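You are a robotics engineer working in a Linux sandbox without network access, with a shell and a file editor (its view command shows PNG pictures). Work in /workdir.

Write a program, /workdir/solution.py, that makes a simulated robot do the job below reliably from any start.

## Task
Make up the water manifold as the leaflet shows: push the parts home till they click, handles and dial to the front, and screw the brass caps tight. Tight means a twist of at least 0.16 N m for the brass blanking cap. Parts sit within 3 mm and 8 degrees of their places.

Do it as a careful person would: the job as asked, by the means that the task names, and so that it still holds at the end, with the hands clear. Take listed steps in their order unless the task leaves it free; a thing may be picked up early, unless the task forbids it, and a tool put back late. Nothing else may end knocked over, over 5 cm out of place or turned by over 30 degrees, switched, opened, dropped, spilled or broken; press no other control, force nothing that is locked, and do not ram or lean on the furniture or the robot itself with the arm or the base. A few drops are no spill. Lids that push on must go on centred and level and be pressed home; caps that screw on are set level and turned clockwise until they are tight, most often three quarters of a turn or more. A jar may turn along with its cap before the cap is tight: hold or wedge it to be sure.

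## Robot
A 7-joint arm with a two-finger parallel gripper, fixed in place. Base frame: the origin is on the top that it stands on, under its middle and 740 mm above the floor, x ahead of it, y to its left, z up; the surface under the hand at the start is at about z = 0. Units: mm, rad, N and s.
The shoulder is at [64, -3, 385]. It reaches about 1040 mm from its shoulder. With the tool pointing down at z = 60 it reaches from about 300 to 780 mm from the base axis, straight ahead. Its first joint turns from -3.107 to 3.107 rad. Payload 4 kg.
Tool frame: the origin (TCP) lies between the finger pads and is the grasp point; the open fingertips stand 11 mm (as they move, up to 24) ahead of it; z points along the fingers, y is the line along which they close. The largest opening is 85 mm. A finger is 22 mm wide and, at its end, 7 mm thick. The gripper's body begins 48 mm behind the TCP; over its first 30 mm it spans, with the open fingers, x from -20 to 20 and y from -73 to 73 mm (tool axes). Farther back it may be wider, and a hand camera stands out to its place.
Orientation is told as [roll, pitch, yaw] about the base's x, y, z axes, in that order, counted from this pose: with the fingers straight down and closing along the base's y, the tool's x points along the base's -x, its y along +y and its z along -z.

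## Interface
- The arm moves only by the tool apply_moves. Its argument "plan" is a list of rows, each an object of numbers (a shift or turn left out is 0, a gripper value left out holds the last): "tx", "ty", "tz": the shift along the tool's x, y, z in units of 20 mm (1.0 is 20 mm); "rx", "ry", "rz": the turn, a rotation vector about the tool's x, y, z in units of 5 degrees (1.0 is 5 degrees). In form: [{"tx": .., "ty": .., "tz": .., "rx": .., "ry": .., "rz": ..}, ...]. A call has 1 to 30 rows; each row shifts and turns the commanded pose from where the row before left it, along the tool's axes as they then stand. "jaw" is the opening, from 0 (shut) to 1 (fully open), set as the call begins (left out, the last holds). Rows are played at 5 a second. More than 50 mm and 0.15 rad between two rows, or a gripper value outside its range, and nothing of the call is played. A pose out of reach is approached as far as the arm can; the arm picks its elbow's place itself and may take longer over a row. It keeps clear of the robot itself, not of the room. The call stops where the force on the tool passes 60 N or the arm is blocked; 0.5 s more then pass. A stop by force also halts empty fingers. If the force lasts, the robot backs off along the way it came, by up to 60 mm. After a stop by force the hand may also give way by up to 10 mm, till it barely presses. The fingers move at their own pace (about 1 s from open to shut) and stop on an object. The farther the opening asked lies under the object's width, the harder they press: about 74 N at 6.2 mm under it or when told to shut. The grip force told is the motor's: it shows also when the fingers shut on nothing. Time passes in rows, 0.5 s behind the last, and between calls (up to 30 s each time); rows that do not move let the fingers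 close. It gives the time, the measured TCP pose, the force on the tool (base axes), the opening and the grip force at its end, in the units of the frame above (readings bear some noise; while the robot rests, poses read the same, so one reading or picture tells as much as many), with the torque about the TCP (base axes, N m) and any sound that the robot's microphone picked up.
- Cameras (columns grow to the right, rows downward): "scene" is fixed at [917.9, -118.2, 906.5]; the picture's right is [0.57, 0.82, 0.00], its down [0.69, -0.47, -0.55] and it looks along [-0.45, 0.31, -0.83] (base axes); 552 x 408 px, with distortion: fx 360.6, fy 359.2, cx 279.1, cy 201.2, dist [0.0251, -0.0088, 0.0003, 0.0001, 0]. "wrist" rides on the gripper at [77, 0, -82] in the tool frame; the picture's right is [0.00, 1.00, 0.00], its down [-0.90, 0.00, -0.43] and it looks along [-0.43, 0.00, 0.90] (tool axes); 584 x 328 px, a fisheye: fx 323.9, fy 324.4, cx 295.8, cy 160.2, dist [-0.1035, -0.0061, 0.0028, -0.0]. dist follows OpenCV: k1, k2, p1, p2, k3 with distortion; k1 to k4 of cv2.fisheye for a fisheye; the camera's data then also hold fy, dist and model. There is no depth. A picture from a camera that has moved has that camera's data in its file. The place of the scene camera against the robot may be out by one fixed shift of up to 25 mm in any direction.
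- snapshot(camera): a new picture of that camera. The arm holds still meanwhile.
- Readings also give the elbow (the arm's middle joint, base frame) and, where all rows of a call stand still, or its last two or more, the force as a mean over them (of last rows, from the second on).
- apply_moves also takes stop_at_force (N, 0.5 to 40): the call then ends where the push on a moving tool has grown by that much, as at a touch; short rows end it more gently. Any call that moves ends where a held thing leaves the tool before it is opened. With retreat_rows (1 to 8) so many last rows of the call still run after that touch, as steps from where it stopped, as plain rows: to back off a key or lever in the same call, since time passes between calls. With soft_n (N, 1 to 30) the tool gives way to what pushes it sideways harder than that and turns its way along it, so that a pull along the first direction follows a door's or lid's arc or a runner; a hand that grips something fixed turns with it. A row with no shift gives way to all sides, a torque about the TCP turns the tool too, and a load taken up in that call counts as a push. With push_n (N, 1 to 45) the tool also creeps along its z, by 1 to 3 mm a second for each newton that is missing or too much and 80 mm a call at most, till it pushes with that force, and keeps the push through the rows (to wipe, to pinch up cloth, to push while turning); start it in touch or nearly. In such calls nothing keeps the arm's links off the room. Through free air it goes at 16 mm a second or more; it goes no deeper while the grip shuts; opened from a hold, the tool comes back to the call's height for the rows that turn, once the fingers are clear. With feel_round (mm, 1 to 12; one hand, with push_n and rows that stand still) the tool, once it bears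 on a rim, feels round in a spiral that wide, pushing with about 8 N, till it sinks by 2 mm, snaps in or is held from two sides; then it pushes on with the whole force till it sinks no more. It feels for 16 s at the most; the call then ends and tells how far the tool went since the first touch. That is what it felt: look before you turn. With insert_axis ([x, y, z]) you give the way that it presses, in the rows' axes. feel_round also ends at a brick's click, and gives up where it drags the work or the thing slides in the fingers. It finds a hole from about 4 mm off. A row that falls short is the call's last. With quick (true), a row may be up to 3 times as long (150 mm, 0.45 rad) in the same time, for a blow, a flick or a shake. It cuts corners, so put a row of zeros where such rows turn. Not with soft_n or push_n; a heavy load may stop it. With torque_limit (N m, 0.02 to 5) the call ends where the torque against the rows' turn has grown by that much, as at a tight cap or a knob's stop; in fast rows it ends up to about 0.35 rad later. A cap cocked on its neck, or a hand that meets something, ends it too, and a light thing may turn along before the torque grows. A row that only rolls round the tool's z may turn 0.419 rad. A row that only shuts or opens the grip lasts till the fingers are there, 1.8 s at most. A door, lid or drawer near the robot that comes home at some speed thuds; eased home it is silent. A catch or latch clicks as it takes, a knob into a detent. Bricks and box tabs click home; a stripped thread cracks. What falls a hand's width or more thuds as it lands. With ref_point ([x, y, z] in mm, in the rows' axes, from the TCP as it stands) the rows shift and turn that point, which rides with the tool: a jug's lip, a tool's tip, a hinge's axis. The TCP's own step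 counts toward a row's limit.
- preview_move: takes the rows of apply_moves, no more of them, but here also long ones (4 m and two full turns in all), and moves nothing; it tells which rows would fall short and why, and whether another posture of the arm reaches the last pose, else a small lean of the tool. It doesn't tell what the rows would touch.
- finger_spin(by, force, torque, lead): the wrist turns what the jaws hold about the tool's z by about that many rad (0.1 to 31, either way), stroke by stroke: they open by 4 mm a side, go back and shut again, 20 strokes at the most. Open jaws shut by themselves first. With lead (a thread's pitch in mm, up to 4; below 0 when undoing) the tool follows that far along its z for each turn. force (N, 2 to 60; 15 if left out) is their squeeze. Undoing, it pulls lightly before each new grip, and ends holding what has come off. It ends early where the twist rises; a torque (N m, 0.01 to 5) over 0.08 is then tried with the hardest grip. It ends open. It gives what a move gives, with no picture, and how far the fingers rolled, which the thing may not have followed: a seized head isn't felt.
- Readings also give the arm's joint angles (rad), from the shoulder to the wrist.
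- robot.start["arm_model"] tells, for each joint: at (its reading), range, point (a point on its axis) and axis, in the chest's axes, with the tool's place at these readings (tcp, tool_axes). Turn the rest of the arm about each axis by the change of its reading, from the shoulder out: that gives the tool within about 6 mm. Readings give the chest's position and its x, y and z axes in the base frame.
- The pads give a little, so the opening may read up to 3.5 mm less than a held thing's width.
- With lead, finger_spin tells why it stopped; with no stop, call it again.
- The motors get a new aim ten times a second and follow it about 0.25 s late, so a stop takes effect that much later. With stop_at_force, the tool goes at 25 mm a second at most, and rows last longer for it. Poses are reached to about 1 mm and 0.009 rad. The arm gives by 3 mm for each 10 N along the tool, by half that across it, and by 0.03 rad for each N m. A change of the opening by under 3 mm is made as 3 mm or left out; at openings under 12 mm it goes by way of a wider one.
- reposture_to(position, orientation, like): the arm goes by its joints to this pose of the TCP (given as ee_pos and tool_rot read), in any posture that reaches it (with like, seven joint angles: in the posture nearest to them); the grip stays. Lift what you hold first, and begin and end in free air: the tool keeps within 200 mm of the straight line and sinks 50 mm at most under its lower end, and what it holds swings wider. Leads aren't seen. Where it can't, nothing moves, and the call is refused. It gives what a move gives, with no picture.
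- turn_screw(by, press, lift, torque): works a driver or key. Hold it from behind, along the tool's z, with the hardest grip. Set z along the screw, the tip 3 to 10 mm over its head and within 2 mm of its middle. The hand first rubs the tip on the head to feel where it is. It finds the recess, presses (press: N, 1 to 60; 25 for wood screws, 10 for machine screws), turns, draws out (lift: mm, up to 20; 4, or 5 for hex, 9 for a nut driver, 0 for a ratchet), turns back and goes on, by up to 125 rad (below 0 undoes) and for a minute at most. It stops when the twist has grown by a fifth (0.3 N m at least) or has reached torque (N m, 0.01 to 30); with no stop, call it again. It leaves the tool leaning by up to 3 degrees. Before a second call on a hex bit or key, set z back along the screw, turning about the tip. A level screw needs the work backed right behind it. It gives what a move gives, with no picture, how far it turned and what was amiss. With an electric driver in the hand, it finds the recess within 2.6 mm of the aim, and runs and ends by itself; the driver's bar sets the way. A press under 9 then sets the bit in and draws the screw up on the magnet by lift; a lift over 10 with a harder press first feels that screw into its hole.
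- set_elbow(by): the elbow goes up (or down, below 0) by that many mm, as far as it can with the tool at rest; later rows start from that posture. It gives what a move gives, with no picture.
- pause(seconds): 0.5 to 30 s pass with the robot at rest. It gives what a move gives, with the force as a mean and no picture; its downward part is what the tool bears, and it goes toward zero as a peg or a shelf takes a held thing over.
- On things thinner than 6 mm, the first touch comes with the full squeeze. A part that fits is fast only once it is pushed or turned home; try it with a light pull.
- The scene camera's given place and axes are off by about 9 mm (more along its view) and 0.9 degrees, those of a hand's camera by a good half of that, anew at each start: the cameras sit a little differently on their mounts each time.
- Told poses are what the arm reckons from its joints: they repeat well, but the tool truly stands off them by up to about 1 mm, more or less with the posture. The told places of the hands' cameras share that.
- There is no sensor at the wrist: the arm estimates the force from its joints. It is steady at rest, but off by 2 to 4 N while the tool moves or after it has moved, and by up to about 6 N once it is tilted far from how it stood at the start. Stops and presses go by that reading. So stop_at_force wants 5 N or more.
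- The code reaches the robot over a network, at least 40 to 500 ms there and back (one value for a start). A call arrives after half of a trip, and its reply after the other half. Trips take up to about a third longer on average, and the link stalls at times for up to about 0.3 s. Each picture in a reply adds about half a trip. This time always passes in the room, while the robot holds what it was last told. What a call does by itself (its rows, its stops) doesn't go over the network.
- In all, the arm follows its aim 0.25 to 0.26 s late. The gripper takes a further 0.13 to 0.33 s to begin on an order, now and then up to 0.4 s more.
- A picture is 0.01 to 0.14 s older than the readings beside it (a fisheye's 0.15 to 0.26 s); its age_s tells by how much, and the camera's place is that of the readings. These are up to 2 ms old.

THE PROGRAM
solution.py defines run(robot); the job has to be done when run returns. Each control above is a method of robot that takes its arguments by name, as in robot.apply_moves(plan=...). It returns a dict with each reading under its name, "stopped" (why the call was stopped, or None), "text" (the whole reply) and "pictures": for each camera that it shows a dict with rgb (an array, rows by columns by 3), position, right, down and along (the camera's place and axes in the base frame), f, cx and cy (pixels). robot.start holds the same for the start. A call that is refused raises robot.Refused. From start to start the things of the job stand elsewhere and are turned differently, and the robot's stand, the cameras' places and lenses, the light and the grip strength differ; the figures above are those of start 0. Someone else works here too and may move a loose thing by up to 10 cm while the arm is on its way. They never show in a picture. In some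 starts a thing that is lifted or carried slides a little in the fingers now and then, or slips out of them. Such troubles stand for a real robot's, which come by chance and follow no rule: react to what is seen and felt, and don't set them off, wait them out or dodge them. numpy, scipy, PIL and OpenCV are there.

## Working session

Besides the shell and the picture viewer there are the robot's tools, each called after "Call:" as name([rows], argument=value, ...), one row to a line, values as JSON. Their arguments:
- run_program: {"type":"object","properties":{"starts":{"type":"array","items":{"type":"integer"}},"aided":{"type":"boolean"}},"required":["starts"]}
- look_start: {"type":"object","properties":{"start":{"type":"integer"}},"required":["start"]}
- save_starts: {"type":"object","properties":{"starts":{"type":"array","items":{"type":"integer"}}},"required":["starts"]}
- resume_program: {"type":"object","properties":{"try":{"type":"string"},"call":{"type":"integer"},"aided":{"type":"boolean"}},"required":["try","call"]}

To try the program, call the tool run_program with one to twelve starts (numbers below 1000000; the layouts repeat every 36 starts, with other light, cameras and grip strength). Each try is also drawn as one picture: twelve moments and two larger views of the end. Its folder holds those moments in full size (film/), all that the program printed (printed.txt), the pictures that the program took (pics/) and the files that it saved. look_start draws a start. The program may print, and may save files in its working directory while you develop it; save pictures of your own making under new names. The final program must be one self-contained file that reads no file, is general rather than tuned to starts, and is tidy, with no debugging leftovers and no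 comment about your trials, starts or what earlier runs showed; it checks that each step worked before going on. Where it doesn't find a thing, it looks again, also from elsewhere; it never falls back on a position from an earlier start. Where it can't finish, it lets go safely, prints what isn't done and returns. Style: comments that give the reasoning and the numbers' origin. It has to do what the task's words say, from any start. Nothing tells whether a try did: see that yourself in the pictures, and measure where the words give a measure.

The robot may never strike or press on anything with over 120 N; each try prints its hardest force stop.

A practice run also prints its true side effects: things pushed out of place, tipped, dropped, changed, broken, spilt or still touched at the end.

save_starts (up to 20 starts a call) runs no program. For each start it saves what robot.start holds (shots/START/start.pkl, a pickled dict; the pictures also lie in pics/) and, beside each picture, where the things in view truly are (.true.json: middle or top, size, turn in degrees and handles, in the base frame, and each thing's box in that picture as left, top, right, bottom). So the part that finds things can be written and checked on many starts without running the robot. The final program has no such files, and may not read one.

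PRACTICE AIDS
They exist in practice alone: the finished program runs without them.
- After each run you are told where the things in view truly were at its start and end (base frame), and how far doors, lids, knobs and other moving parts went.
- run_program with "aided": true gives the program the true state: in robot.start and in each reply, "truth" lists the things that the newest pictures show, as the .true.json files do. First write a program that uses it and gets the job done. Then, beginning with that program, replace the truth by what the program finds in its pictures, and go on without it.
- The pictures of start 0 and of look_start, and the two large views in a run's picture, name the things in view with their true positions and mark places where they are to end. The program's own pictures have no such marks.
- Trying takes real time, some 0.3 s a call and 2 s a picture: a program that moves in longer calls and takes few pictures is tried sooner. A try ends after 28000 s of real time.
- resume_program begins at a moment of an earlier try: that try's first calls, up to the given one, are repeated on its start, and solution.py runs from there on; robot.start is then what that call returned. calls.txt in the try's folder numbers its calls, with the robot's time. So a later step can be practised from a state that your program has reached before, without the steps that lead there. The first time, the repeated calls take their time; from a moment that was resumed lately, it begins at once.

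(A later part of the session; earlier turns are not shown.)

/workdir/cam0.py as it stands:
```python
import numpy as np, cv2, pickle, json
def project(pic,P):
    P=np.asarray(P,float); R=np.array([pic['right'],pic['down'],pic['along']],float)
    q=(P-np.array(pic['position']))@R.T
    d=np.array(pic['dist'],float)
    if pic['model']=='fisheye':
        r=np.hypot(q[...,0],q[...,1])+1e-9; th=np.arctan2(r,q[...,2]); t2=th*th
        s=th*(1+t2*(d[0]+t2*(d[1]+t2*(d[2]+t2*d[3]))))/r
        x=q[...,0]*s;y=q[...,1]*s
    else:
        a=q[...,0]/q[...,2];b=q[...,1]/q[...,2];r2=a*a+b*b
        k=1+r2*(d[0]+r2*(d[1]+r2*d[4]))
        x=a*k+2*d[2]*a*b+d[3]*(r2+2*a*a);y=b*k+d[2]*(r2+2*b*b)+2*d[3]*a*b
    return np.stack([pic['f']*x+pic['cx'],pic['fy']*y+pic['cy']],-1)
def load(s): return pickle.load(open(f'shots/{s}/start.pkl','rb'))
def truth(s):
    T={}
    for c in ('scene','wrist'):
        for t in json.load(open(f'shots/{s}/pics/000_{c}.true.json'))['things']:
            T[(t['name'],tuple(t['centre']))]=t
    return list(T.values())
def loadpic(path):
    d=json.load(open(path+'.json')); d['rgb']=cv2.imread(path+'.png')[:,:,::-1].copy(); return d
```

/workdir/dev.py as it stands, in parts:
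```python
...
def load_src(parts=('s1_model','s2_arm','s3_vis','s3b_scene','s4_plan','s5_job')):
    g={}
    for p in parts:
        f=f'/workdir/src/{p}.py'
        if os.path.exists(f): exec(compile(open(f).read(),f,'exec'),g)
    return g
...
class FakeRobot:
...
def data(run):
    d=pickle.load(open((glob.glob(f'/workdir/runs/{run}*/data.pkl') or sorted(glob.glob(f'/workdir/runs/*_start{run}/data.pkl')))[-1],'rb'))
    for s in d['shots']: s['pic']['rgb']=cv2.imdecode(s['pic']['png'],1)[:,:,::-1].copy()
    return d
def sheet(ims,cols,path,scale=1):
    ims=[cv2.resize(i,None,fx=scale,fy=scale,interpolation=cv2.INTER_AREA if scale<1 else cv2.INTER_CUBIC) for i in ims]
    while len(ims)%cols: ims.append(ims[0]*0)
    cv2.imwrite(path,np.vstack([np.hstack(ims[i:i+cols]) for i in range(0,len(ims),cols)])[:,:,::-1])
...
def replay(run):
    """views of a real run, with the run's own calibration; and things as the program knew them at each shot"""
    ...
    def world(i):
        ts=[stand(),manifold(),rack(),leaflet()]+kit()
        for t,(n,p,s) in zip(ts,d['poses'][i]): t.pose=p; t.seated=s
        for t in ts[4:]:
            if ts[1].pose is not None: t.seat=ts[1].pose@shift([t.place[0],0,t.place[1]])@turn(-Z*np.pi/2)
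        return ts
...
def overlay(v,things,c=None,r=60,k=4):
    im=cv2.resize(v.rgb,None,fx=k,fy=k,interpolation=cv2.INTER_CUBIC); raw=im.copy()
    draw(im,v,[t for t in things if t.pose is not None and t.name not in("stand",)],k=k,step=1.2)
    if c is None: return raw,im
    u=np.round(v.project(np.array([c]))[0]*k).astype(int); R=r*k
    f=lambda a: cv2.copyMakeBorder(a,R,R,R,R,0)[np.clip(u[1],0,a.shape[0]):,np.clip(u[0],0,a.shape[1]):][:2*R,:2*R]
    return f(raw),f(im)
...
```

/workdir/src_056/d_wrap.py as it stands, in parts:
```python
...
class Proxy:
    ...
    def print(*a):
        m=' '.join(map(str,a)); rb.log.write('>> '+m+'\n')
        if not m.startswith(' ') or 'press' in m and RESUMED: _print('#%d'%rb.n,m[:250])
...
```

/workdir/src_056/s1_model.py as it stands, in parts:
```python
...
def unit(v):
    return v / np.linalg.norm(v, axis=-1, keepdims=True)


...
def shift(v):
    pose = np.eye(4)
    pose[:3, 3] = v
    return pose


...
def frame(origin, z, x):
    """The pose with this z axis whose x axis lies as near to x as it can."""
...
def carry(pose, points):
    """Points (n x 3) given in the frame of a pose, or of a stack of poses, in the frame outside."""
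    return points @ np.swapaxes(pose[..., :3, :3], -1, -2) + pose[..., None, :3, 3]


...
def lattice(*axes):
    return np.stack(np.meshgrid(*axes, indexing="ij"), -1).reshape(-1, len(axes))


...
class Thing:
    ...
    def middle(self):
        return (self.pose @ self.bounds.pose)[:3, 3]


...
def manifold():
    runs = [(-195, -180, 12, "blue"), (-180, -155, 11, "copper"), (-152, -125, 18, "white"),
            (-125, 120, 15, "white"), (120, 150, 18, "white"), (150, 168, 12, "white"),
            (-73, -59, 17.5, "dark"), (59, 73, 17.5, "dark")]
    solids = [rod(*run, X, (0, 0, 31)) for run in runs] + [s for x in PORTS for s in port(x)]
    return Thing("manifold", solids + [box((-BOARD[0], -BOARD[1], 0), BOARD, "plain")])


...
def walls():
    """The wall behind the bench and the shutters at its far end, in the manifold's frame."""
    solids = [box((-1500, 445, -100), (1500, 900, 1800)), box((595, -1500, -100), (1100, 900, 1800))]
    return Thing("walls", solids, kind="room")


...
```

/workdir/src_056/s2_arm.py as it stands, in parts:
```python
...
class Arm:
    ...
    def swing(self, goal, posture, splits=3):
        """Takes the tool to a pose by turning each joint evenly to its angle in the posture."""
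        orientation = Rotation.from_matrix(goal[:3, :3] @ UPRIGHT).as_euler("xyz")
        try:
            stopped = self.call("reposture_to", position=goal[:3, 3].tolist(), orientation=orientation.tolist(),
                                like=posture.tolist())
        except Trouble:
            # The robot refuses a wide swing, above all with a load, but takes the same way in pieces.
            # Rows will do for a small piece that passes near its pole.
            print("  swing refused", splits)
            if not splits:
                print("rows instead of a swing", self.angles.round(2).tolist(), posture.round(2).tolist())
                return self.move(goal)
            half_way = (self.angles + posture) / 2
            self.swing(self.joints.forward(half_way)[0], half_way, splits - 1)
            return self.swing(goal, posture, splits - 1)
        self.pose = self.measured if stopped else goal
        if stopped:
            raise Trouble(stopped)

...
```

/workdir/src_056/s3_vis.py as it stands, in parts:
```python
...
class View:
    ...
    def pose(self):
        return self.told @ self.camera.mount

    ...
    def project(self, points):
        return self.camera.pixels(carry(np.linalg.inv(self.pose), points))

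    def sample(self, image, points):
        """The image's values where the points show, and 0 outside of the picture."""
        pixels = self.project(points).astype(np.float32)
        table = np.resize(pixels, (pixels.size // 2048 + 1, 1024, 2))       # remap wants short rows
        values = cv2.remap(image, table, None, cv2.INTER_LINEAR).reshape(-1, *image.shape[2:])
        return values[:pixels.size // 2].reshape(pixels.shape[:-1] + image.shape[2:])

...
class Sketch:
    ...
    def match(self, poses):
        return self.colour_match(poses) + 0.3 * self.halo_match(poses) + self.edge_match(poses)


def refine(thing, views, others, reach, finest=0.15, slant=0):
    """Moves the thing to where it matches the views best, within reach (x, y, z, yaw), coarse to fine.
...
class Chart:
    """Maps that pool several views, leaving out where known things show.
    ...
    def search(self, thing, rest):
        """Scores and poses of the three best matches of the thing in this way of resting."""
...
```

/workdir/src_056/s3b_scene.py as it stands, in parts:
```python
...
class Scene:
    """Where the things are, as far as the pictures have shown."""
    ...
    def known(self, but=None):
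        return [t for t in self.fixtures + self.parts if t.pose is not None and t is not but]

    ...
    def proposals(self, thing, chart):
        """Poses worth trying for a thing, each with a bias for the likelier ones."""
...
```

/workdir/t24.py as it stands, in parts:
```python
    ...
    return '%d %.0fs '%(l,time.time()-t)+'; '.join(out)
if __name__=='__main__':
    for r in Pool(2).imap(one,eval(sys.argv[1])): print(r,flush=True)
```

View /workdir/v/a.png

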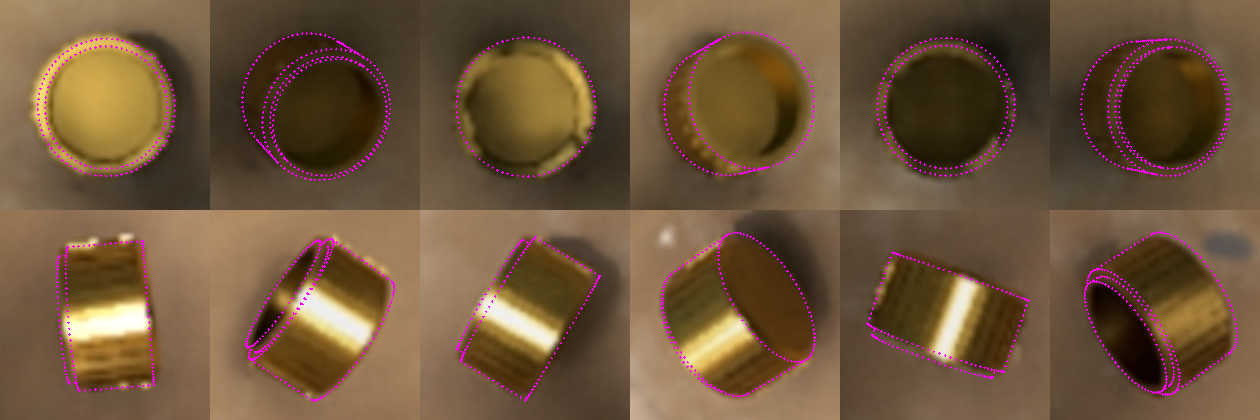

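```bash
cd /workdir; export OMP_NUM_THREADS=1 OPENBLAS_NUM_THREADS=1
cat > t54.py <<'E'
from dev import *
import re
# collect slanted views of caps: rectified end face
out=[]
for f in sorted(glob.glob('/workdir/runs/0[45]*/log.txt')):
    run=f.split('/')[-2]
    if not os.path.exists(f.replace('log.txt','data.pkl')) or run[:3] not in('045','055','056'): continue
    L=open(f,errors='ignore').read().split('\n'); d=None; last=None
    for l in L:
        m=re.match(r'#\d+ snapshot (\d+)',l)
        if m: last=int(m[1])
        if 'cap end' in l:
            if d is None: d,cam,views,world=replay(run)
            sc=max(map(float,re.findall(r'[\d.]+',l[12:])))
            if last+1>=len(views): continue
            W=world(last+1); v=views[last]
            c=[t for t in W if t.name=='cap' and t.pose is not None and not t.seated]
            if not c: continue
            c=min(c,key=lambda t:np.linalg.norm(v.project(t.middle[None])[0]-cam.centre))
            if np.linalg.norm(v.project(c.middle[None])[0]-cam.centre)>25: continue
            top=c.middle+9*Z; F=frame(top,Z,v.eye-top)
            g=carry(F,lattice(np.arange(-18,18.1,.5),np.arange(-18,18.1,.5),[0]))
            im=v.sample(v.rgb.astype(np.float32),g).reshape(73,73,3)
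            out.append((run,last,sc,im,np.degrees(np.arccos(unit(v.eye-top)[2]))))
pickle.dump(out,open('/tmp/caps.pkl','wb'))
out.sort(key=lambda o:o[2]); ims=[]
for run,i,sc,im,a in out[-60:]:
    im=np.uint8(np.clip(im*120/np.median(im[20:53,20:53].mean(-1)),0,255)).copy(); im=cv2.resize(im,None,fx=1.4,fy=1.4); cv2.putText(im,'%.2f'%sc,(0,12),0,.45,(255,0,255),1); ims.append(im)
sheet(ims,12,'/workdir/v/a.png'); print(len(out),np.round([o[4] for o in out]))
E
python t54.py
```

```text
118 [27. 29. 29. 28. 27. 28. 27. 20. 29. 29. 27. 28. 28. 29. 28. 27. 26. 27. 29. 28. 30. 27. 29. 27. 29. 27. 28. 27. 28. 29. 28. 26. 27. 27. 28. 12. 28. 28. 29. 28. 29. 28.
 28. 28. 29. 38. 28. 28. 29. 26. 29. 27. 27. 41. 28. 27. 37. 27. 43. 27. 27. 29. 27. 27. 28. 27. 27. 21. 26. 26. 24. 37. 19. 33. 22. 27. 40. 15. 27. 34. 22. 27. 27. 23.
 31. 37. 28. 29. 27. 28. 28. 28. 27. 27. 28. 29. 28. 29. 29. 28. 29. 28. 28. 29. 29. 27. 28. 27. 28. 28. 15. 36. 29. 29. 30. 29. 30. 28.]
```

View /workdir/v/a.png

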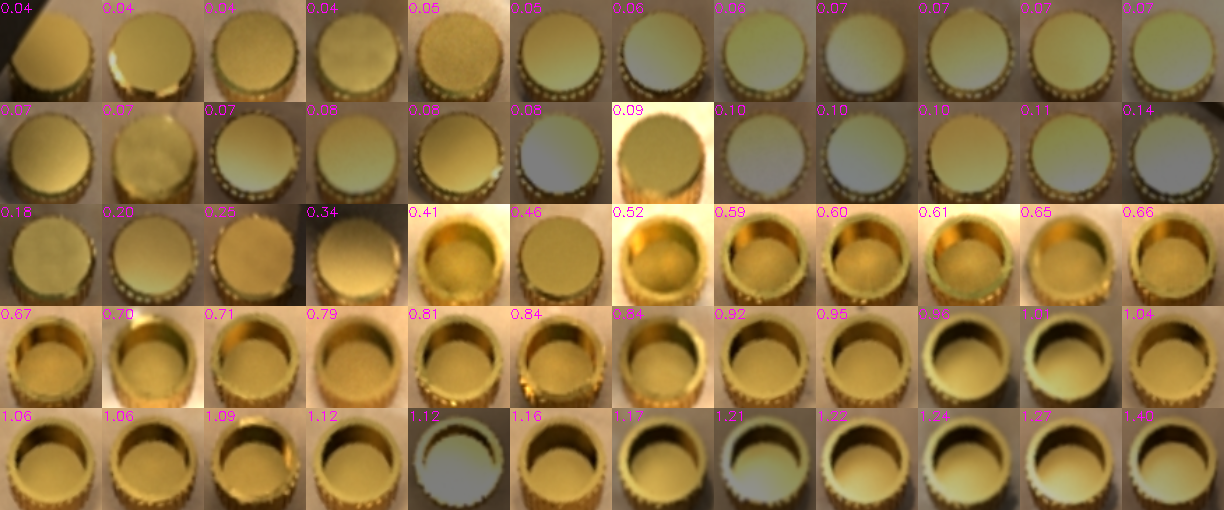

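```bash
cd /workdir; export OMP_NUM_THREADS=1 OPENBLAS_NUM_THREADS=1
cat > t55.py <<'E'
from dev import *
out=pickle.load(open('/tmp/caps.pkl','rb')); out.sort(key=lambda o:o[2])
g=lattice(np.arange(-18,18.1,.5),np.arange(-18,18.1,.5))
for R,ch,deg in ((11,[0,1],2),(11,[0],2),(11.5,[0,1],2),(11,[0,1],3),(10,[0,1],2)):
    m=np.hypot(*g.T)<R; x,y=g[m].T/10
    A=np.array([x**i*y**j for i in range(deg+1) for j in range(deg+1-i)]).T
    v=[]
    for run,i,sc,im,a in out:
        b=np.log(im.reshape(-1,3)[m][:,ch].mean(-1)+8); v.append((b-A@np.linalg.lstsq(A,b,rcond=None)[0]).std())
    v=np.array(v); mouth=np.array([o[2]>0.4 and abs(o[2]-0.46)>.001 for o in out])
    print(R,ch,deg,'top',np.sort(v[~mouth])[-6:].round(3).tolist(),'mouth',np.sort(v[mouth])[:8].round(3).tolist())
E
python t55.py
```

```text
11 [0, 1] 2 top [0.019, 0.019, 0.02, 0.022, 0.029, 0.037] mouth [0.062, 0.078, 0.089, 0.102, 0.102, 0.106, 0.114, 0.118]
11 [0] 2 top [0.018, 0.019, 0.019, 0.02, 0.028, 0.037] mouth [0.06, 0.081, 0.085, 0.093, 0.101, 0.103, 0.109, 0.11]
11.5 [0, 1] 2 top [0.019, 0.02, 0.02, 0.022, 0.029, 0.064] mouth [0.072, 0.084, 0.1, 0.107, 0.113, 0.12, 0.124, 0.124]
11 [0, 1] 3 top [0.017, 0.017, 0.018, 0.019, 0.023, 0.032] mouth [0.049, 0.054, 0.068, 0.075, 0.088, 0.089, 0.091, 0.096]
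10 [0, 1] 2 top [0.017, 0.017, 0.019, 0.02, 0.022, 0.028] mouth [0.048, 0.07, 0.072, 0.085, 0.091, 0.091, 0.092, 0.093]
```

```bash
cd /workdir; python - <<'E'
import glob,re
for f in sorted(glob.glob('runs/0[45][56]*/log.txt')):
    L=open(f,errors='ignore').read().split('\n')
    calls=[(i,l) for i,l in enumerate(L) if re.match(r'#\d+ [\d.]+ ',l)]
    picks=0
    for k,(i,l) in enumerate(calls):
        if "'stop_at_force': 25" in l: picks+=1; kp=k
        if 'left the tool' in l:
            P=lambda l:list(map(float,re.search(r' p=\[(.*?)\]',l)[1].split(',')))
            T=lambda l:float(l.split()[1])
            g=calls[kp-1][1]
            print(f.split('/')[1],'pick',picks,'w',re.search(r'w=(\S+)',g)[1],'dt %.1f'%(T(l)-T(g)),'d',[round(a-b) for a,b in zip(P(l),P(g))],'calls',k-kp,l.split()[2])
E
```

```text
045_start39 pick 6 w 42.0 dt 6.2 d [296, -5, 100] calls 1 apply_moves19
045_start46 pick 10 w 30.8 dt 4.8 d [163, 115, 154] calls 1 apply_moves18
045_start47 pick 3 w 14.8 dt 5.6 d [324, -87, 87] calls 1 apply_moves15
055_start109 pick 5 w 26.2 dt 1.8 d [-1, 0, 25] calls 0 apply_moves7
055_start113 pick 5 w 42.0 dt 2.5 d [0, 1, 29] calls 0 apply_moves7
055_start89 pick 4 w 14.8 dt 5.0 d [206, -22, 68] calls 2 reposture_to
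055_start92 pick 10 w 26.4 dt 7.3 d [-122, -180, 191] calls 1 reposture_to
055_start99 pick 7 w 26.4 dt 11.5 d [19, 89, 134] calls 3 apply_moves30
056_start122 pick 8 w 41.9 dt 15.6 d [-114, -207, 155] calls 2 reposture_to
056_start122 pick 11 w 31.3 dt 1.8 d [0, 0, 29] calls 0 apply_moves6
056_start123 pick 5 w 68.0 dt 2.9 d [0, 0, 32] calls 1 apply_moves1
056_start123 pick 6 w 68.0 dt 3.3 d [1, 0, 33] calls 1 apply_moves1
056_start123 pick 12 w 42.1 dt 25.9 d [267, -7, 118] calls 10 reposture_to
056_start128 pick 9 w 41.6 dt 5.4 d [-29, 6, 64] calls 1 reposture_to
056_start128 pick 15 w 14.7 dt 5.3 d [32, 114, 55] calls 2 reposture_to
056_start128 pick 16 w 50.0 dt 5.5 d [-127, 2, 56] calls 1 reposture_to
056_start138 pick 11 w 31.6 dt 4.2 d [-15, 90, 105] calls 1 reposture_to
056_start143 pick 8 w 42.0 dt 16.3 d [5, -15, 26] calls 1 reposture_to
056_start143 pick 9 w 42.0 dt 5.6 d [-17, 37, 45] calls 1 reposture_to
056_start143 pick 16 w 32.0 dt 3.9 d [103, 56, 73] calls 1 reposture_to
056_start145 pick 11 w 31.6 dt 7.6 d [162, -50, 112] calls 1 reposture_to
056_start145 pick 14 w 31.1 dt 6.0 d [262, 89, 140] calls 1 reposture_to
056_start145 pick 17 w 31.1 dt 5.8 d [-7, 134, 40] calls 1 reposture_to
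056_start145 pick 19 w 50.1 dt 1.9 d [0, 0, 27] calls 0 apply_moves6
056_start149 pick 14 w 50.0 dt 6.0 d [7, -22, 120] calls 1 reposture_to
```

```bash
cd /workdir; export OMP_NUM_THREADS=1 OPENBLAS_NUM_THREADS=1
cat > lc.sh <<'E'
#!/bin/sh
# compact call log: lc.sh RUN FROM TO
python - "$@" <<'P'
import sys,re,glob
f=glob.glob('/workdir/runs/%s*/log.txt'%sys.argv[1])[0]; a,b=int(sys.argv[2]),int(sys.argv[3]); n=0
for l in open(f,errors='ignore'):
    m=re.match(r'#(\d+) ',l)
    if m: n=int(m[1])
    if a<=n<=b and ' pause ' not in l and 'swing refused' not in l:
        l=re.sub(r"reposture_to \{.*?\}",'swing',l.rstrip()); l=l.replace('apply_moves','mv').replace("'stop_at_force': ",'sf').replace('/logged','')
        l=re.sub(r"\{'jaw': (\d\.\d\d?)\d*\}",r'jaw\1',l); l=re.sub(r'(-?\d+)\.\d(?=[,\]].*F=)',r'\1',l); l=l.replace(', ',',')
        if 'q' not in sys.argv[4:]: l=re.sub(r' q=\[.*?\]','',l)
        print(l[:150])
P
E
chmod +x lc.sh; ./lc.sh 056_start122 355 410
```

```text
#356 snapshot 37 inspect
#357 753.8 swing p=[661,-158,107] F=[-1.2,0.5,0.5] w=84.9
#359 snapshot 38 look_aslant
>>   cap end [0.   0.06]
#360 759.8 mv1 jaw0.61 p=[661,-158,107] F=[-1.1,1.1,1.3] w=52.1
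#361 764.3 swing p=[674,-224,118] F=[-1.2,0.8,1.1] w=52.1
#363 snapshot 39 pick
#364 769.9 mv16 {sf9} p=[673,-224,39] F=[-0.8,0.3,-0.4] w=52.1
#365 771.3 mv4 {sf9} p=[674,-224,29] F=[-0.9,0.7,1.2] w=52.1
#366 773.0 mv1 jaw0.0 p=[674,-224,29] F=[-1.0,0.5,1.1] w=31.3
#367 774.8 mv6 {sf25} p=[674,-224,58] F=[-0.9,-0.8,-0.6] w=0.0  stopped in row 6: the held thing left the tool; the commanded pose is now the measured
>> trouble: stopped in row 6: the held thing left the tool; the commanded pose is now the measured one
#368 776.0 mv1 jaw0.15 p=[674,-224,58] F=[-0.6,-0.8,-0.9] w=12.7
#369 777.2 mv3  p=[674,-224,108] F=[-1.9,-0.6,1.1] w=12.7
#370 778.4 mv2  p=[674,-224,144] F=[-0.7,-0.4,0.7] w=12.7
#371 780.2 mv1 jaw1.0 p=[674,-224,144] F=[-1.4,-0.4,1.5] w=84.9
#372 782.6 swing p=[645,-202,396] F=[-1.3,-0.9,1.0] w=84.9
#374 snapshot 40 find_parts
#375 788.8 swing p=[651,-192,122] F=[-0.9,0.0,0.6] w=84.9
#377 snapshot 41 inspect
#378 792.3 swing p=[661,-153,107] F=[-1.8,-0.1,-0.5] w=84.9
#380 snapshot 42 look_aslant
>> trouble: not to be seen: cap
#381 824.8 mv3  p=[661,-153,157] F=[-0.3,0.5,-0.2] w=84.9
#382 828.4 swing p=[624,-136,395] F=[-1.5,-0.7,-1.4] w=84.9
#384 snapshot 43 find_parts
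#385 834.5 swing p=[651,-190,122] F=[-0.5,0.5,1.7] w=84.9
#387 snapshot 44 inspect
#388 838.0 swing p=[662,-152,108] F=[-1.9,-0.6,-0.5] w=84.9
#390 snapshot 45 look_aslant
>> trouble: not to be seen: cap
#391 870.6 mv3  p=[661,-152,157] F=[0.4,0.0,-0.3] w=84.9
#392 874.2 swing p=[623,-136,396] F=[-0.7,0.9,-0.8] w=84.9
#394 snapshot 46 find_parts
#395 880.0 swing p=[651,-192,122] F=[0.8,0.3,1.2] w=84.9
#397 snapshot 47 inspect
#398 883.4 swing p=[661,-153,107] F=[-0.8,-0.8,0.7] w=84.9
#400 snapshot 48 look_aslant
>>   cap end [0.   0.07]
#401 889.0 mv1 jaw0.61 p=[661,-153,107] F=[-0.7,-0.7,0.7] w=52.1
#402 895.1 swing p=[675,-217,118] F=[-2.2,0.5,1.3] w=52.1
#404 snapshot 49 pick
#405 900.5 mv16 {sf9} p=[675,-217,39] F=[-0.3,-0.9,0.7] w=52.1
#406 902.0 mv4 {sf9} p=[675,-217,28] F=[0.3,-0.4,1.3] w=52.1
#407 903.6 mv1 jaw0.0 p=[675,-217,29] F=[0.0,-0.1,1.6] w=30.7
#408 905.5 mv6 {sf25} p=[675,-217,57] F=[0.0,0.5,-0.1] w=30.7
#409 909.5 swing p=[353,-52,243] F=[-0.1,-0.4,1.2] w=30.7
#410 910.3 mv1  p=[353,-52,225] F=[0.9,-0.6,-0.4] w=30.7
```

```bash
cd /workdir; export OMP_NUM_THREADS=1 OPENBLAS_NUM_THREADS=1
cat > t56.py <<'E'
from dev import *
import dev
G=load_src()
def scene_at(run,i):
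    d,cam,views,world=replay(run); W=world(i)
    sc=Scene.__new__(Scene); sc.fixtures=W[:4]; sc.parts=W[4:]; _,sc.manifold,sc.rack,sc.leaflet=W[:4]; sc.walls=walls(); sc.walls.pose=sc.manifold.pose
    sc.camera=cam; sc.arm=cam.arm; cam.arm.obstacles=sc.obstacles
    return d,sc,views
if __name__=='__main__':
    run,name=sys.argv[1:3]; ii=list(map(int,sys.argv[3:]))
    d,sc,views=scene_at(run,ii[0]); vs=[views[i] for i in ii]
    c=min([t for t in sc.parts if t.name==name and t.pose is not None and not t.seated],key=lambda t:np.linalg.norm(vs[0].project(t.middle[None])[0]-sc.camera.centre))
    mid=c.middle; print(mid,c.pose[:3,2]); print([(t['name'],t['centre'],t['yaw'],t.get('tilt')) for t in d['shots'][ii[0]]['truth'] or [] if np.linalg.norm(t['centre']-mid)<100])
    ch=Chart(vs,sc.known(but=c),shift(mid*[1,1,0]),((-90,-90),(90,90)),3); others=sc.known(but=c)
    print([(n,[round(float(s),2) for s,_ in ch.search(c,r)]) for n,r in c.rests.items()])
    ims=[]
    for bias,c.pose in sc.proposals(c,ch):
        r=refine(c,vs,others,(6,6,0,.15),finest=.3); print(bias,c.middle.round(1),c.pose[:3,2].round(2),c.pose[:3,0].round(2),np.round(r,2))
        ims+=[overlay(v,[c],mid,r=70,k=2)[1] for v in vs]
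    sheet(ims[:8],4,'/workdir/v/a.png')
E
python t56.py 056_start122 cap 41 42
```

```text
[ 674.45 -218.57    9.  ] [0. 0. 1.]
[]
[('standing', [0.77, 0.35, 0.12]), ('upside down', [0.79, 0.32, 0.11]), ('lying', [0.56, 0.37, 0.19])]
0.15 [ 675.6 -218.2    9. ] [0. 0. 1.] [-1.    0.07  0.  ] [0.13 0.64]
0.0 [ 676.  -216.7    9. ] [-0.  0. -1.] [-0.99 -0.12  0.  ] [0.15 0.56]
0.0 [ 677.6 -215.9   16. ] [-1.   -0.08  0.  ] [ 0.08 -1.    0.  ] [0.12 0.23]
0.25 [ 675.6 -218.2    9. ] [0. 0. 1.] [0.8 0.6 0. ] [0.13 0.64]
```

View /workdir/v/a.png

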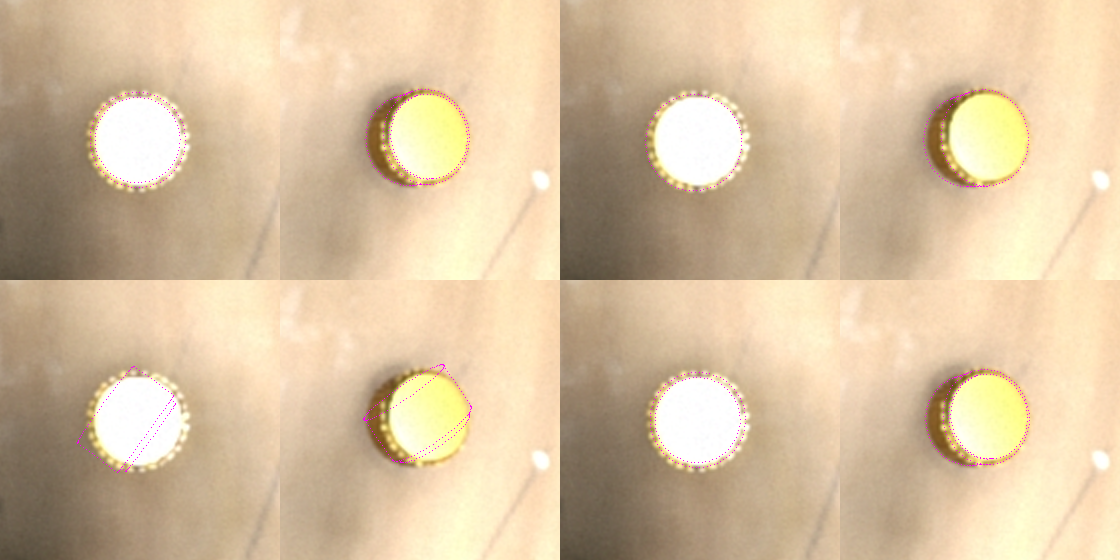

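```bash
cd /workdir; head -c 420 t2[0-7].py t3[0-3].py t4[0-2].py | cut -c1-200 | grep -v "^from dev\|^$" | head -120
```

```text
==> t20.py <==
ims=[]
for l,lab in [(7,'hover coupler'),(7,'hover red valve'),(0,'hover coupler'),(17,'hover coupler'),(34,'hover coupler'),(16,'hover blue valve')]:
    d,B,W,arm,cam,V=setup(l,True)
    v=[v for v in V if v.label==lab][0]
    im=cv2.resize(v.rgb,None,fx=1.6,fy=1.6,interpolation=cv2.INTER_CUBIC)
    ims.append(draw(im,v,[t for t in W if t.name not in('walls','stand')],k=1.6))
sheet(ims,2,'v/a.png'
==> t21.py <==
from multiprocessing import Pool
cv2.setNumThreads(1)
def one(l):
    d,B,W,arm,cam,V=setup(l,False); out=[]
    t=time.time()
    m=manifold(); ch=Chart(V[:2],[stand()])
    res=[]
    for sc,p in ch.search(m,np.eye(4),box((-100,-750,0),(950,750,0))):
        m.pose=p; e0=np.linalg.inv(B)@p
        r=refine(m,V[:2],[stand()],(16,16,24,0.08),finest=1)
        e=np.linalg.inv(B)@m.pose
        res.ap
==> t22.py <==
from multiprocessing import Pool
cv2.setNumThreads(1)
def one(l):
    d,B,W,arm,cam,V=setup(l,False); out=[]
    t=time.time()
    m=manifold(); ch=Chart(V[:2],[stand()])
    m.pose=ch.search(m,np.eye(4),box((-100,-750,0),(950,750,0)))[0][1]
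    refine(m,V[:2],[stand()],(16,16,0,0.08),finest=1)
    close=[v for v in V if v.label=='calib']
    r=calibrate(cam,m,close,V[:2]); e=np.linalg.inv(B)@m.pose
==> t23.py <==
from multiprocessing import Pool
def one(l):
    d,B,W,arm,cam,V=setup(l,True)
    S=[]
    mouths = np.array([(x, 0, PORT_MOUTH) for x in PORTS], float)
    for view in V:
        if view.label not in('overview','calib','survey'): continue
        seen=Thing('m',manifold().solids,B); refine(seen,[view],[],(4,4,0,0.02),finest=1)
        for mouth in mouths:
            o=Thing('port',port(mouth[0]),
==> t24.py <==
from multiprocessing import Pool
def kit(): return [pipe('long pipe',96),pipe('short pipe',66),pipe('long pipe',96),pipe('short pipe',66),valve('blue'),valve('red'),valve('green'),coupler(),cap(),cap(),cap(),gauge()]
def one(l):
    d,B,W,arm,cam,V=setup(l,True); out=[]
    t=time.time()
    V=[v for v in V if not v.label.startswith('hover')]
    sc=Scene(FakeRobot(arm.reading),kit()); sc.camera=cam
==> t25.py <==
ims=[]
for l,lab in [(25,'hover blue valve'),(6,'hover gauge'),(11,'hover gauge'),(30,'hover gauge'),(4,'hover gauge'),(27,'hover gauge'),(17,'hover gauge'),(23,'hover gauge'),(35,'hover gauge')]:
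    d,B,W,arm,cam,V=setup(l,True)
    v=[v for v in V if v.label==lab][0]
    ims.append(draw(v.rgb.copy(),v,[t for t in W if t.name not in('walls',)]))
    print([t for t in layout(l) if lab.split()[1] in
==> t26.py <==
def crop(p,v,txt,n=200,k=2):
    u=v.project(p.middle[None])[0]
    im=draw(cv2.resize(v.rgb,None,fx=k,fy=k),v,[p],k=k)
    im=cv2.getRectSubPix(im,(n,n),tuple(u*k)); cv2.putText(im,txt,(2,12),0,0.42,(255,255,0),1); return im
if __name__=='__main__':
  ims=[]
  for l,n in [(0,'long pipe'),(4,'long pipe'),(7,'long pipe'),(11,'short pipe'),(14,'long pipe'),(19,'long pipe'),(21,'gauge'),(26,'gauge'),(2
==> t27.py <==
from t24 import kit
from t26 import crop
ims=[]
for l,n in [(20,'red valve'),(31,'red valve'),(1,'cap'),(27,'gauge')]:
    d,B,W,arm,cam,V=setup(l,True); V=[v for v in V if not v.label.startswith('hover')]
    p=min([t for t in W if t.name==n],key=lambda t:np.linalg.norm(t.middle))
    print(l,p.middle,carry(np.linalg.inv(B),p.middle[None]))
    known=[t for t in W if not isinstance(t,Part) and t.ki
==> t30.py <==
ims=[]
for run in ('032_start36','032_start39','032_start43'):
    d,cam,views,world=replay(run)
    i=[k for k,v in enumerate(views) if 'measure_front' in v.label][0]
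    W=world(i); p=W[8]; v=views[i]
    others=[t for t in W if t.pose is not None and t is not p]
    seen=Thing(p.name,p.solids)
    res=[]
    for a in range(0,360,15):
        seen.pose=p.seat@turn(Z*a*DEG); s=Sketch(seen,v,others)
==> t31.py <==
ims=[]
for run in ('032_start36','032_start39','032_start43'):
    d,cam,views,world=replay(run)
    i=[k for k,v in enumerate(views) if 'measure_front' in v.label][0]
    W=world(i-1); p=W[8]
    rest=[r for r in (lying(68,13.8,9*DEG),lying(68,13.8,192*DEG))]
    k=int(abs((p.pose@np.linalg.inv(rest[1]))[2,2]-1)<1e-3)
    p.pose=p.pose@np.linalg.inv(rest[k])@list(p.rests.values())[k]
    print(k,re
==> t32.py <==
for run,tr in (('032_start36',-6),('032_start39',-10),('032_start43',-3)):
    d,cam,views,world=replay(run)
    for i in [k for k,v in enumerate(views) if 'measure_front' in v.label][:3]:
        W=world(i); p=W[8]; p.pose=p.seat; others=W[:8]
        out=[]
        for n in (1,2):
            lever=Thing('lever',p.solids[-n:],p.pose); body=Thing('body',p.solids[:-n],p.pose)
            r=refine(le
==> t33.py <==
seen={}
for l in range(36):
    B,W=true_world(layout(l))
    key=(tuple(B[:2,3].round()),round(yaw_of(B)/DEG))
    seen.setdefault(key,[]).append(l)
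for k,ls in seen.items():
    B=on_bench(*k[0],k[1]*DEG)
    print(k,ls,[round(np.hypot(*(carry(B,np.array([[x,0,0.]]))[0]-SHOULDER)[:2])) for x in PORTS])
print(cam0.load(0)['arm_model']['range'])
==> t40.py <==
ims=[]
for run in ('033_start50','033_start36','033_start38','033_start46','033_start39'):
    d,cam,views,world=replay(run)
    T=[x for x in layout(int(run[-2:])) if 'cap' in x['name']]
```

```bash
cd /workdir; ./lc.sh 056_start123 150 186; echo; ./lc.sh 056_start123 575 680 | grep -v swing | head -70
```

```text
#150 320.5 mv2  p=[569,162,140] F=[-2.9,-0.1,30.7] w=0.0 snap
>>   press short pipe: lean 0 1.4/[1,0,4] 1.4/[0,0,7] 1.4/[-2,-1,12] 1.4/[-3,-1,17] 1.3/[-3,-1,20] 1.2/[-2,0,25] 1.1/[-2,0,29] [ 1.3 -0.4] snap
#151 322.8 mv7  p=[568,162,172] F=[0.1,0.0,-1.9] w=0.0
#152 325.2 mv1 jaw1.0 p=[568,162,172] F=[0.2,0.1,-1.4] w=85.3
#153 328.3 swing p=[571,135,160] F=[1.3,0.5,-0.8] w=85.3
#154 331.9 swing p=[579,112,127] F=[1.6,-0.4,0.5] w=85.3
#156 snapshot 16 inspect
#157 343.9 swing p=[576,83,141] F=[0.3,0.3,-0.5] w=85.3
#158 350.1 swing p=[588,58,115] F=[0.4,1.3,-1.7] w=85.3
#160 snapshot 17 pick
#161 356.2 mv16 {sf9} p=[597,76,39] F=[0.7,1.1,2.2] w=85.3
#162 357.8 mv4 {sf9} p=[599,79,29] F=[-0.1,0.2,2.7] w=85.3
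#163 359.9 mv1 jaw0.0 p=[599,79,29] F=[-0.3,0.2,3.1] w=68.0
#164 361.9 mv6 {sf25} p=[599,79,59] F=[-0.2,0.0,0.6] w=64.0
#165 362.8 mv1  p=[599,79,62] F=[0.3,-0.1,0.4] w=6.5  stopped in row 1: the held thing left the tool; the commanded pose is now the measured one
>> trouble: stopped in row 1: the held thing left the tool; the commanded pose is now the measured one
#166 364.5 mv1 jaw0.22 p=[599,79,61] F=[0.5,0.0,0.4] w=20.0
#167 366.0 mv3  p=[598,79,112] F=[0.6,-1.0,-1.3] w=20.0
#168 367.3 mv2  p=[599,79,147] F=[0.1,0.8,-3.3] w=20.0
#169 369.4 mv1 jaw1.0 p=[599,79,147] F=[0.2,0.8,-3.0] w=85.3
#170 371.6 swing p=[581,24,395] F=[0.1,0.3,0.7] w=85.3
#172 snapshot 18 find_parts
#173 379.4 swing p=[575,57,127] F=[0.8,1.5,0.9] w=85.3
#175 snapshot 19 inspect
#176 390.5 swing p=[574,15,85] F=[1.3,2.1,-0.4] w=85.3
#178 snapshot 20 pick
#179 396.7 mv16 {sf9} p=[591,68,29] F=[0.0,0.8,0.9] w=85.3
#180 398.3 mv4 {sf9} p=[594,75,21] F=[0.4,-0.3,1.5] w=85.3
#181 400.5 mv1 jaw0.0 p=[594,75,22] F=[0.2,-0.3,1.9] w=68.0
#182 402.5 mv6 {sf25} p=[595,75,51] F=[0.8,1.1,-2.2] w=68.0
#183 403.8 mv1  p=[595,75,55] F=[1.2,0.3,-1.7] w=11.6  stopped in row 1: the held thing left the tool; the commanded pose is now the measured one
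>> trouble: stopped in row 1: the held thing left the tool; the commanded pose is now the measured one
#184 405.6 mv1 jaw0.28 p=[595,75,55] F=[1.0,0.4,-1.1] w=24.8
#185 407.0 mv3  p=[595,75,106] F=[2.1,0.6,-0.3] w=24.8
#186 408.6 mv2  p=[595,75,141] F=[0.7,-0.6,-0.2] w=24.8

#577 snapshot 83 looks_at_seat
>>   front green valve: -0.4 colour 0.87 edge 0.68
#580 snapshot 84 inspect
#581 1429.3 mv1  p=[349,-21,145] F=[1.9,0.3,-0.4] w=85.3
#589 1440.5 mv3  p=[247,-93,396] F=[1.1,0.1,-1.4] w=85.3
#591 snapshot 85 find_parts
#594 snapshot 86 find_parts
#597 snapshot 87 inspect
#598 1459.8 mv1  p=[-85,318,145] F=[-0.8,-0.5,-1.6] w=85.3
#601 snapshot 88 find_parts
#604 snapshot 89 find_parts
#607 snapshot 90 find_parts
#610 snapshot 91 inspect
#611 1495.7 mv1  p=[346,-23,145] F=[0.0,0.5,-2.3] w=85.3
#619 1506.9 mv3  p=[245,-94,396] F=[0.0,1.0,-2.0] w=85.3
#621 snapshot 92 find_parts
#624 snapshot 93 find_parts
>> trouble: a close look does not bear out the coupler
#627 snapshot 94 inspect
#628 1526.7 mv1  p=[-85,314,145] F=[-0.8,0.0,-2.0] w=85.3
#631 snapshot 95 find_parts
#634 snapshot 96 find_parts
#637 snapshot 97 find_parts
#640 snapshot 98 find_parts
#643 snapshot 99 find_parts
#646 snapshot 100 find_parts
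#649 snapshot 101 inspect
#650 1591.0 mv1  p=[348,-22,145] F=[-1.9,0.1,-1.2] w=85.3
#658 1601.9 mv3  p=[246,-92,396] F=[-0.4,0.5,-1.8] w=85.3
#660 snapshot 102 find_parts
#663 snapshot 103 find_parts
#666 snapshot 104 find_parts
#669 snapshot 105 find_parts
#672 snapshot 106 inspect
#673 1636.7 mv1 jaw0.54 p=[348,-21,126] F=[-1.6,-0.8,-0.5] w=46.4
#676 snapshot 107 pick
>> trouble: the coupler is no longer where it was
#677 1645.9 mv3  p=[336,-58,141] F=[0.3,0.3,-1.5] w=46.4
#678 1647.9 mv1 jaw1.0 p=[336,-58,141] F=[0.4,0.2,-1.3] w=85.3
```

```bash
cd /workdir; export OMP_NUM_THREADS=1 OPENBLAS_NUM_THREADS=1; python t56.py 056_start123 coupler 84; cp v/a.png v/b.png;  python t56.py 056_start123 coupler 87; cp v/a.png v/c.png; python - <<'E'
from dev import *
d,cam,views,world=replay('056_start123')
sheet([overlay(views[i],[t for t in world(i+(i!=84 and i!=87)) if t.pose is not None and isinstance(t,Part)],k=1)[1] for i in (16,84,87,107)],2,'v/a.png')
E
```

```text
[360.88  10.83  13.5 ] [-0.32 -0.95  0.  ]
[]
[('lying', [0.76, 0.72, 0.7]), ('standing', [0.56, 0.45, 0.35])]
0.15 [413.8  11.8  13.5] [ 0.86 -0.51  0.  ] [0.51 0.86 0.  ] [0.58 0.05]
0.15 [397.8  60.9  13.5] [-0.12  0.99  0.  ] [-0.99 -0.12  0.  ] [0.44 0.04]
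0.15 [360.5  10.5  13.5] [-0.33 -0.94  0.  ] [ 0.94 -0.33  0.  ] [-0.05  0.61]
0.0 [409.4  10.6  28. ] [0. 0. 1.] [-0.4  -0.92  0.  ] [0.26 0.07]
0.25 [360.5  10.5  13.5] [-0.33 -0.94  0.  ] [ 0.94 -0.33  0.  ] [-0.05  0.61]
[-119.7   313.55   13.5 ] [-0.21 -0.98  0.  ]
[]
[('lying', [0.82, 0.76, 0.75]), ('standing', [0.74, 0.66, 0.64])]
0.15 [-143.3  265.2   13.5] [0.01 1.   0.  ] [-1.    0.01  0.  ] [0.89 0.24]
0.15 [-143.1  281.1   13.5] [0.03 1.   0.  ] [-1.    0.03  0.  ] [0.91 0.23]
0.15 [-157.   247.2   13.5] [ 1.   -0.09  0.  ] [0.09 1.   0.  ] [0.88 0.23]
0.0 [-141.6  229.7   28. ] [0. 0. 1.] [-0.16  0.99  0.  ] [0.94 0.14]
0.25 [-131.3  308.3   13.5] [-0.46 -0.89  0.  ] [ 0.89 -0.46  0.  ] [0.05 0.05]
```

View /workdir/v/a.png

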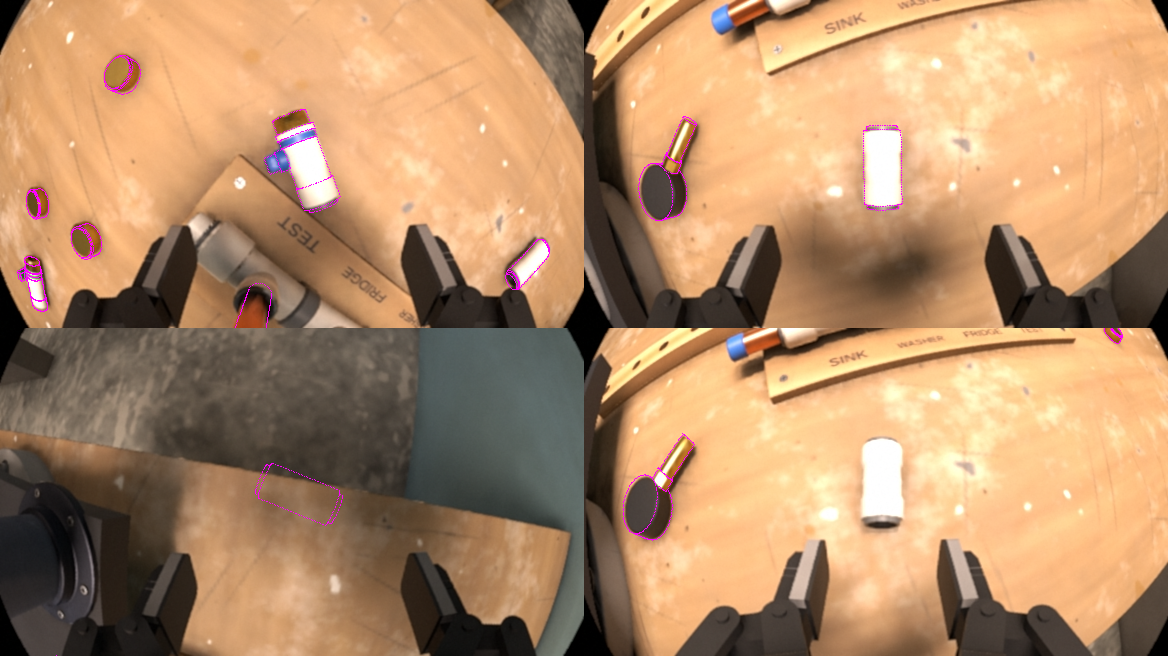

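```bash
cd /workdir; export OMP_NUM_THREADS=1 OPENBLAS_NUM_THREADS=1; grep -a "stop_at_force': 25" runs/05[56]*/log.txt | grep -a "w=6[0-9]\|w=5[4-9]" | cut -c1-130; ./lc.sh 056_start123 186 215 | grep -v swing; python - <<'E'
from dev import *
for run,i in (('056_start123',84),('056_start122',41)):
    d,cam,views,world=replay(run); r=views[i].rgb
    print(cam.wood,r[150:170,290:302].reshape(-1,3).mean(0),r[150:170,290:302].reshape(-1,3).min(0),np.bincount(r[...,0].ravel())[240:],r[150:170,390:402].reshape(-1,3).mean(0))
E
cat t24.py
```

```text
runs/055_start87/log.txt:#162 328.4 apply_moves6 {'stop_at_force': 25} p=[598.1, 78.7, 59.8] F=[-0.1, -1.9, -2.9] w=68.0 q=[-0.2, 
runs/055_start87/log.txt:#317 695.7 apply_moves7 {'stop_at_force': 25} p=[750.1, 403.9, 57.5] F=[1.5, -3.2, -1.5] w=68.0 q=[0.5, 1
runs/055_start92/log.txt:#161 333.5 apply_moves6 {'stop_at_force': 25} p=[219.8, -257.5, 51.2] F=[-0.2, -1.1, -1.4] w=68.0 q=[-1.4
runs/056_start112/log.txt:#201 427.6 apply_moves7 {'stop_at_force': 25} p=[796.3, 350.0, 52.4] F=[-0.5, 2.6, -0.3] w=67.9 q=[0.2, 
runs/056_start112/log.txt:#285 637.7 apply_moves6 {'stop_at_force': 25} p=[787.2, 19.8, 51.1] F=[0.5, 0.4, 0.4] w=67.6 q=[0.0, 1.2
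runs/056_start114/log.txt:#253 530.4 apply_moves6 {'stop_at_force': 25} p=[760.5, -181.4, 50.8] F=[1.7, 1.2, 0.2] w=68.0 q=[-0.3, 
runs/056_start123/log.txt:#164 361.9 apply_moves6 {'stop_at_force': 25} p=[599.3, 79.1, 59.1] F=[-0.2, 0.0, 0.6] w=64.0 q=[-0.0, 1
runs/056_start123/log.txt:#182 402.5 apply_moves6 {'stop_at_force': 25} p=[595.3, 75.2, 51.3] F=[0.8, 1.1, -2.2] w=68.0 q=[-0.7, 1
runs/056_start123/log.txt:#332 859.1 apply_moves6 {'stop_at_force': 25} p=[593.8, 74.4, 50.9] F=[-0.3, 1.5, -2.8] w=68.0 q=[0.3, 1
runs/056_start123/log.txt:#472 1198.7 apply_moves6 {'stop_at_force': 25} p=[744.8, 400.1, 50.5] F=[0.9, -0.1, -3.6] w=68.0 q=[0.5,
runs/056_start128/log.txt:#168 330.1 apply_moves6 {'stop_at_force': 25} p=[220.7, -257.9, 51.2] F=[0.6, 0.5, -0.9] w=68.0 q=[-1.5,
runs/056_start149/log.txt:#319 630.0 apply_moves6 {'stop_at_force': 25} p=[348.1, -93.9, 52.4] F=[-1.0, 1.9, -1.6] w=56.0 q=[-0.3,
#186 408.6 mv2  p=[595,75,141] F=[0.7,-0.6,-0.2] w=24.8
#187 410.6 mv1 jaw1.0 p=[595,75,141] F=[0.7,-0.6,-0.2] w=85.3
#190 snapshot 21 find_parts
#193 snapshot 22 find_parts
#196 snapshot 23 find_parts
#199 snapshot 24 find_parts
#202 snapshot 25 find_parts
#205 snapshot 26 find_parts
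#208 snapshot 27 find_parts
#211 snapshot 28 find_parts
#214 snapshot 29 find_parts
[ 0.28 -0.34] [254.67 254.74 254.75] [252 253 253] [ 1660  1726  1755  1900  2003  2049  2156  2213  2325  2234  2130  2207  2773  5745 17115 50586] [252.62 218.73 169.76]
[ 0.12 -0.17] [254.3  254.31 254.44] [250 250 251] [ 2172  2185  2108  2185  2167  2333  2347  2383  2415  2478  2792  3870  5909  8679 11715 38925] [254.21 240.17 202.84]
from dev import *
from multiprocessing import Pool
def kit(): return [pipe('long pipe',96),pipe('short pipe',66),pipe('long pipe',96),pipe('short pipe',66),valve('blue'),valve('red'),valve('green'),coupler(),cap(),cap(),cap(),gauge()]
def one(l):
    d,B,W,arm,cam,V=setup(l,True); out=[]
    t=time.time()
    V=[v for v in V if not v.label.startswith('hover')]
    sc=Scene(FakeRobot(arm.reading),kit()); sc.camera=cam
    ok=sc.identify(sc.manifold,Chart(V[:2],sc.known(),np.eye(4),((-100,-750),(950,750)),8))
    out.append('M%.0f'%np.linalg.norm(sc.manifold.pose[:3,3]-B[:3,3]) if ok else 'NO MANIFOLD'+str(sc.dbg))
    sc.manifold.pose=sc.rack.pose=sc.walls.pose=B
    tr=[t for t in W if t.name=='leaflet'][0]
    if sc.identify(sc.leaflet,Chart(V,sc.known(),B,((-600,-100),(600,600)),12)):
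        e=np.linalg.inv(tr.pose)@sc.leaflet.pose; out.append('L %s %.0f'%(e[:2,3].round(),yaw_of(e)/DEG))
    else: out.append('NO LEAFLET'+str(sc.dbg)); sc.leaflet.pose=tr.pose
    idf=sc.identify
    def wrap(t,c): r=idf(t,c); t.dbg=sc.dbg; return r
    sc.identify=wrap
    sc.spot_parts(V)
    for p in sc.parts:
        if p.pose is None: out.append('NO '+p.name+str(p.dbg)); continue
        tr=min([t for t in W if t.name==p.name],key=lambda t:np.linalg.norm(t.middle-p.middle))
        e=np.linalg.norm(tr.middle-p.middle); a=np.linalg.norm(difference(tr.pose,p.pose)[1])/DEG if p.has_front else abs(tr.pose[2,2]-p.pose[2,2])*90
        if e>4 or a>6: out.append('%s off %.0f %.0f'%(p.name,e,a)+str(p.dbg))
    return '%d %.0fs '%(l,time.time()-t)+'; '.join(out)
if __name__=='__main__':
    for r in Pool(2).imap(one,eval(sys.argv[1])): print(r,flush=True)
```

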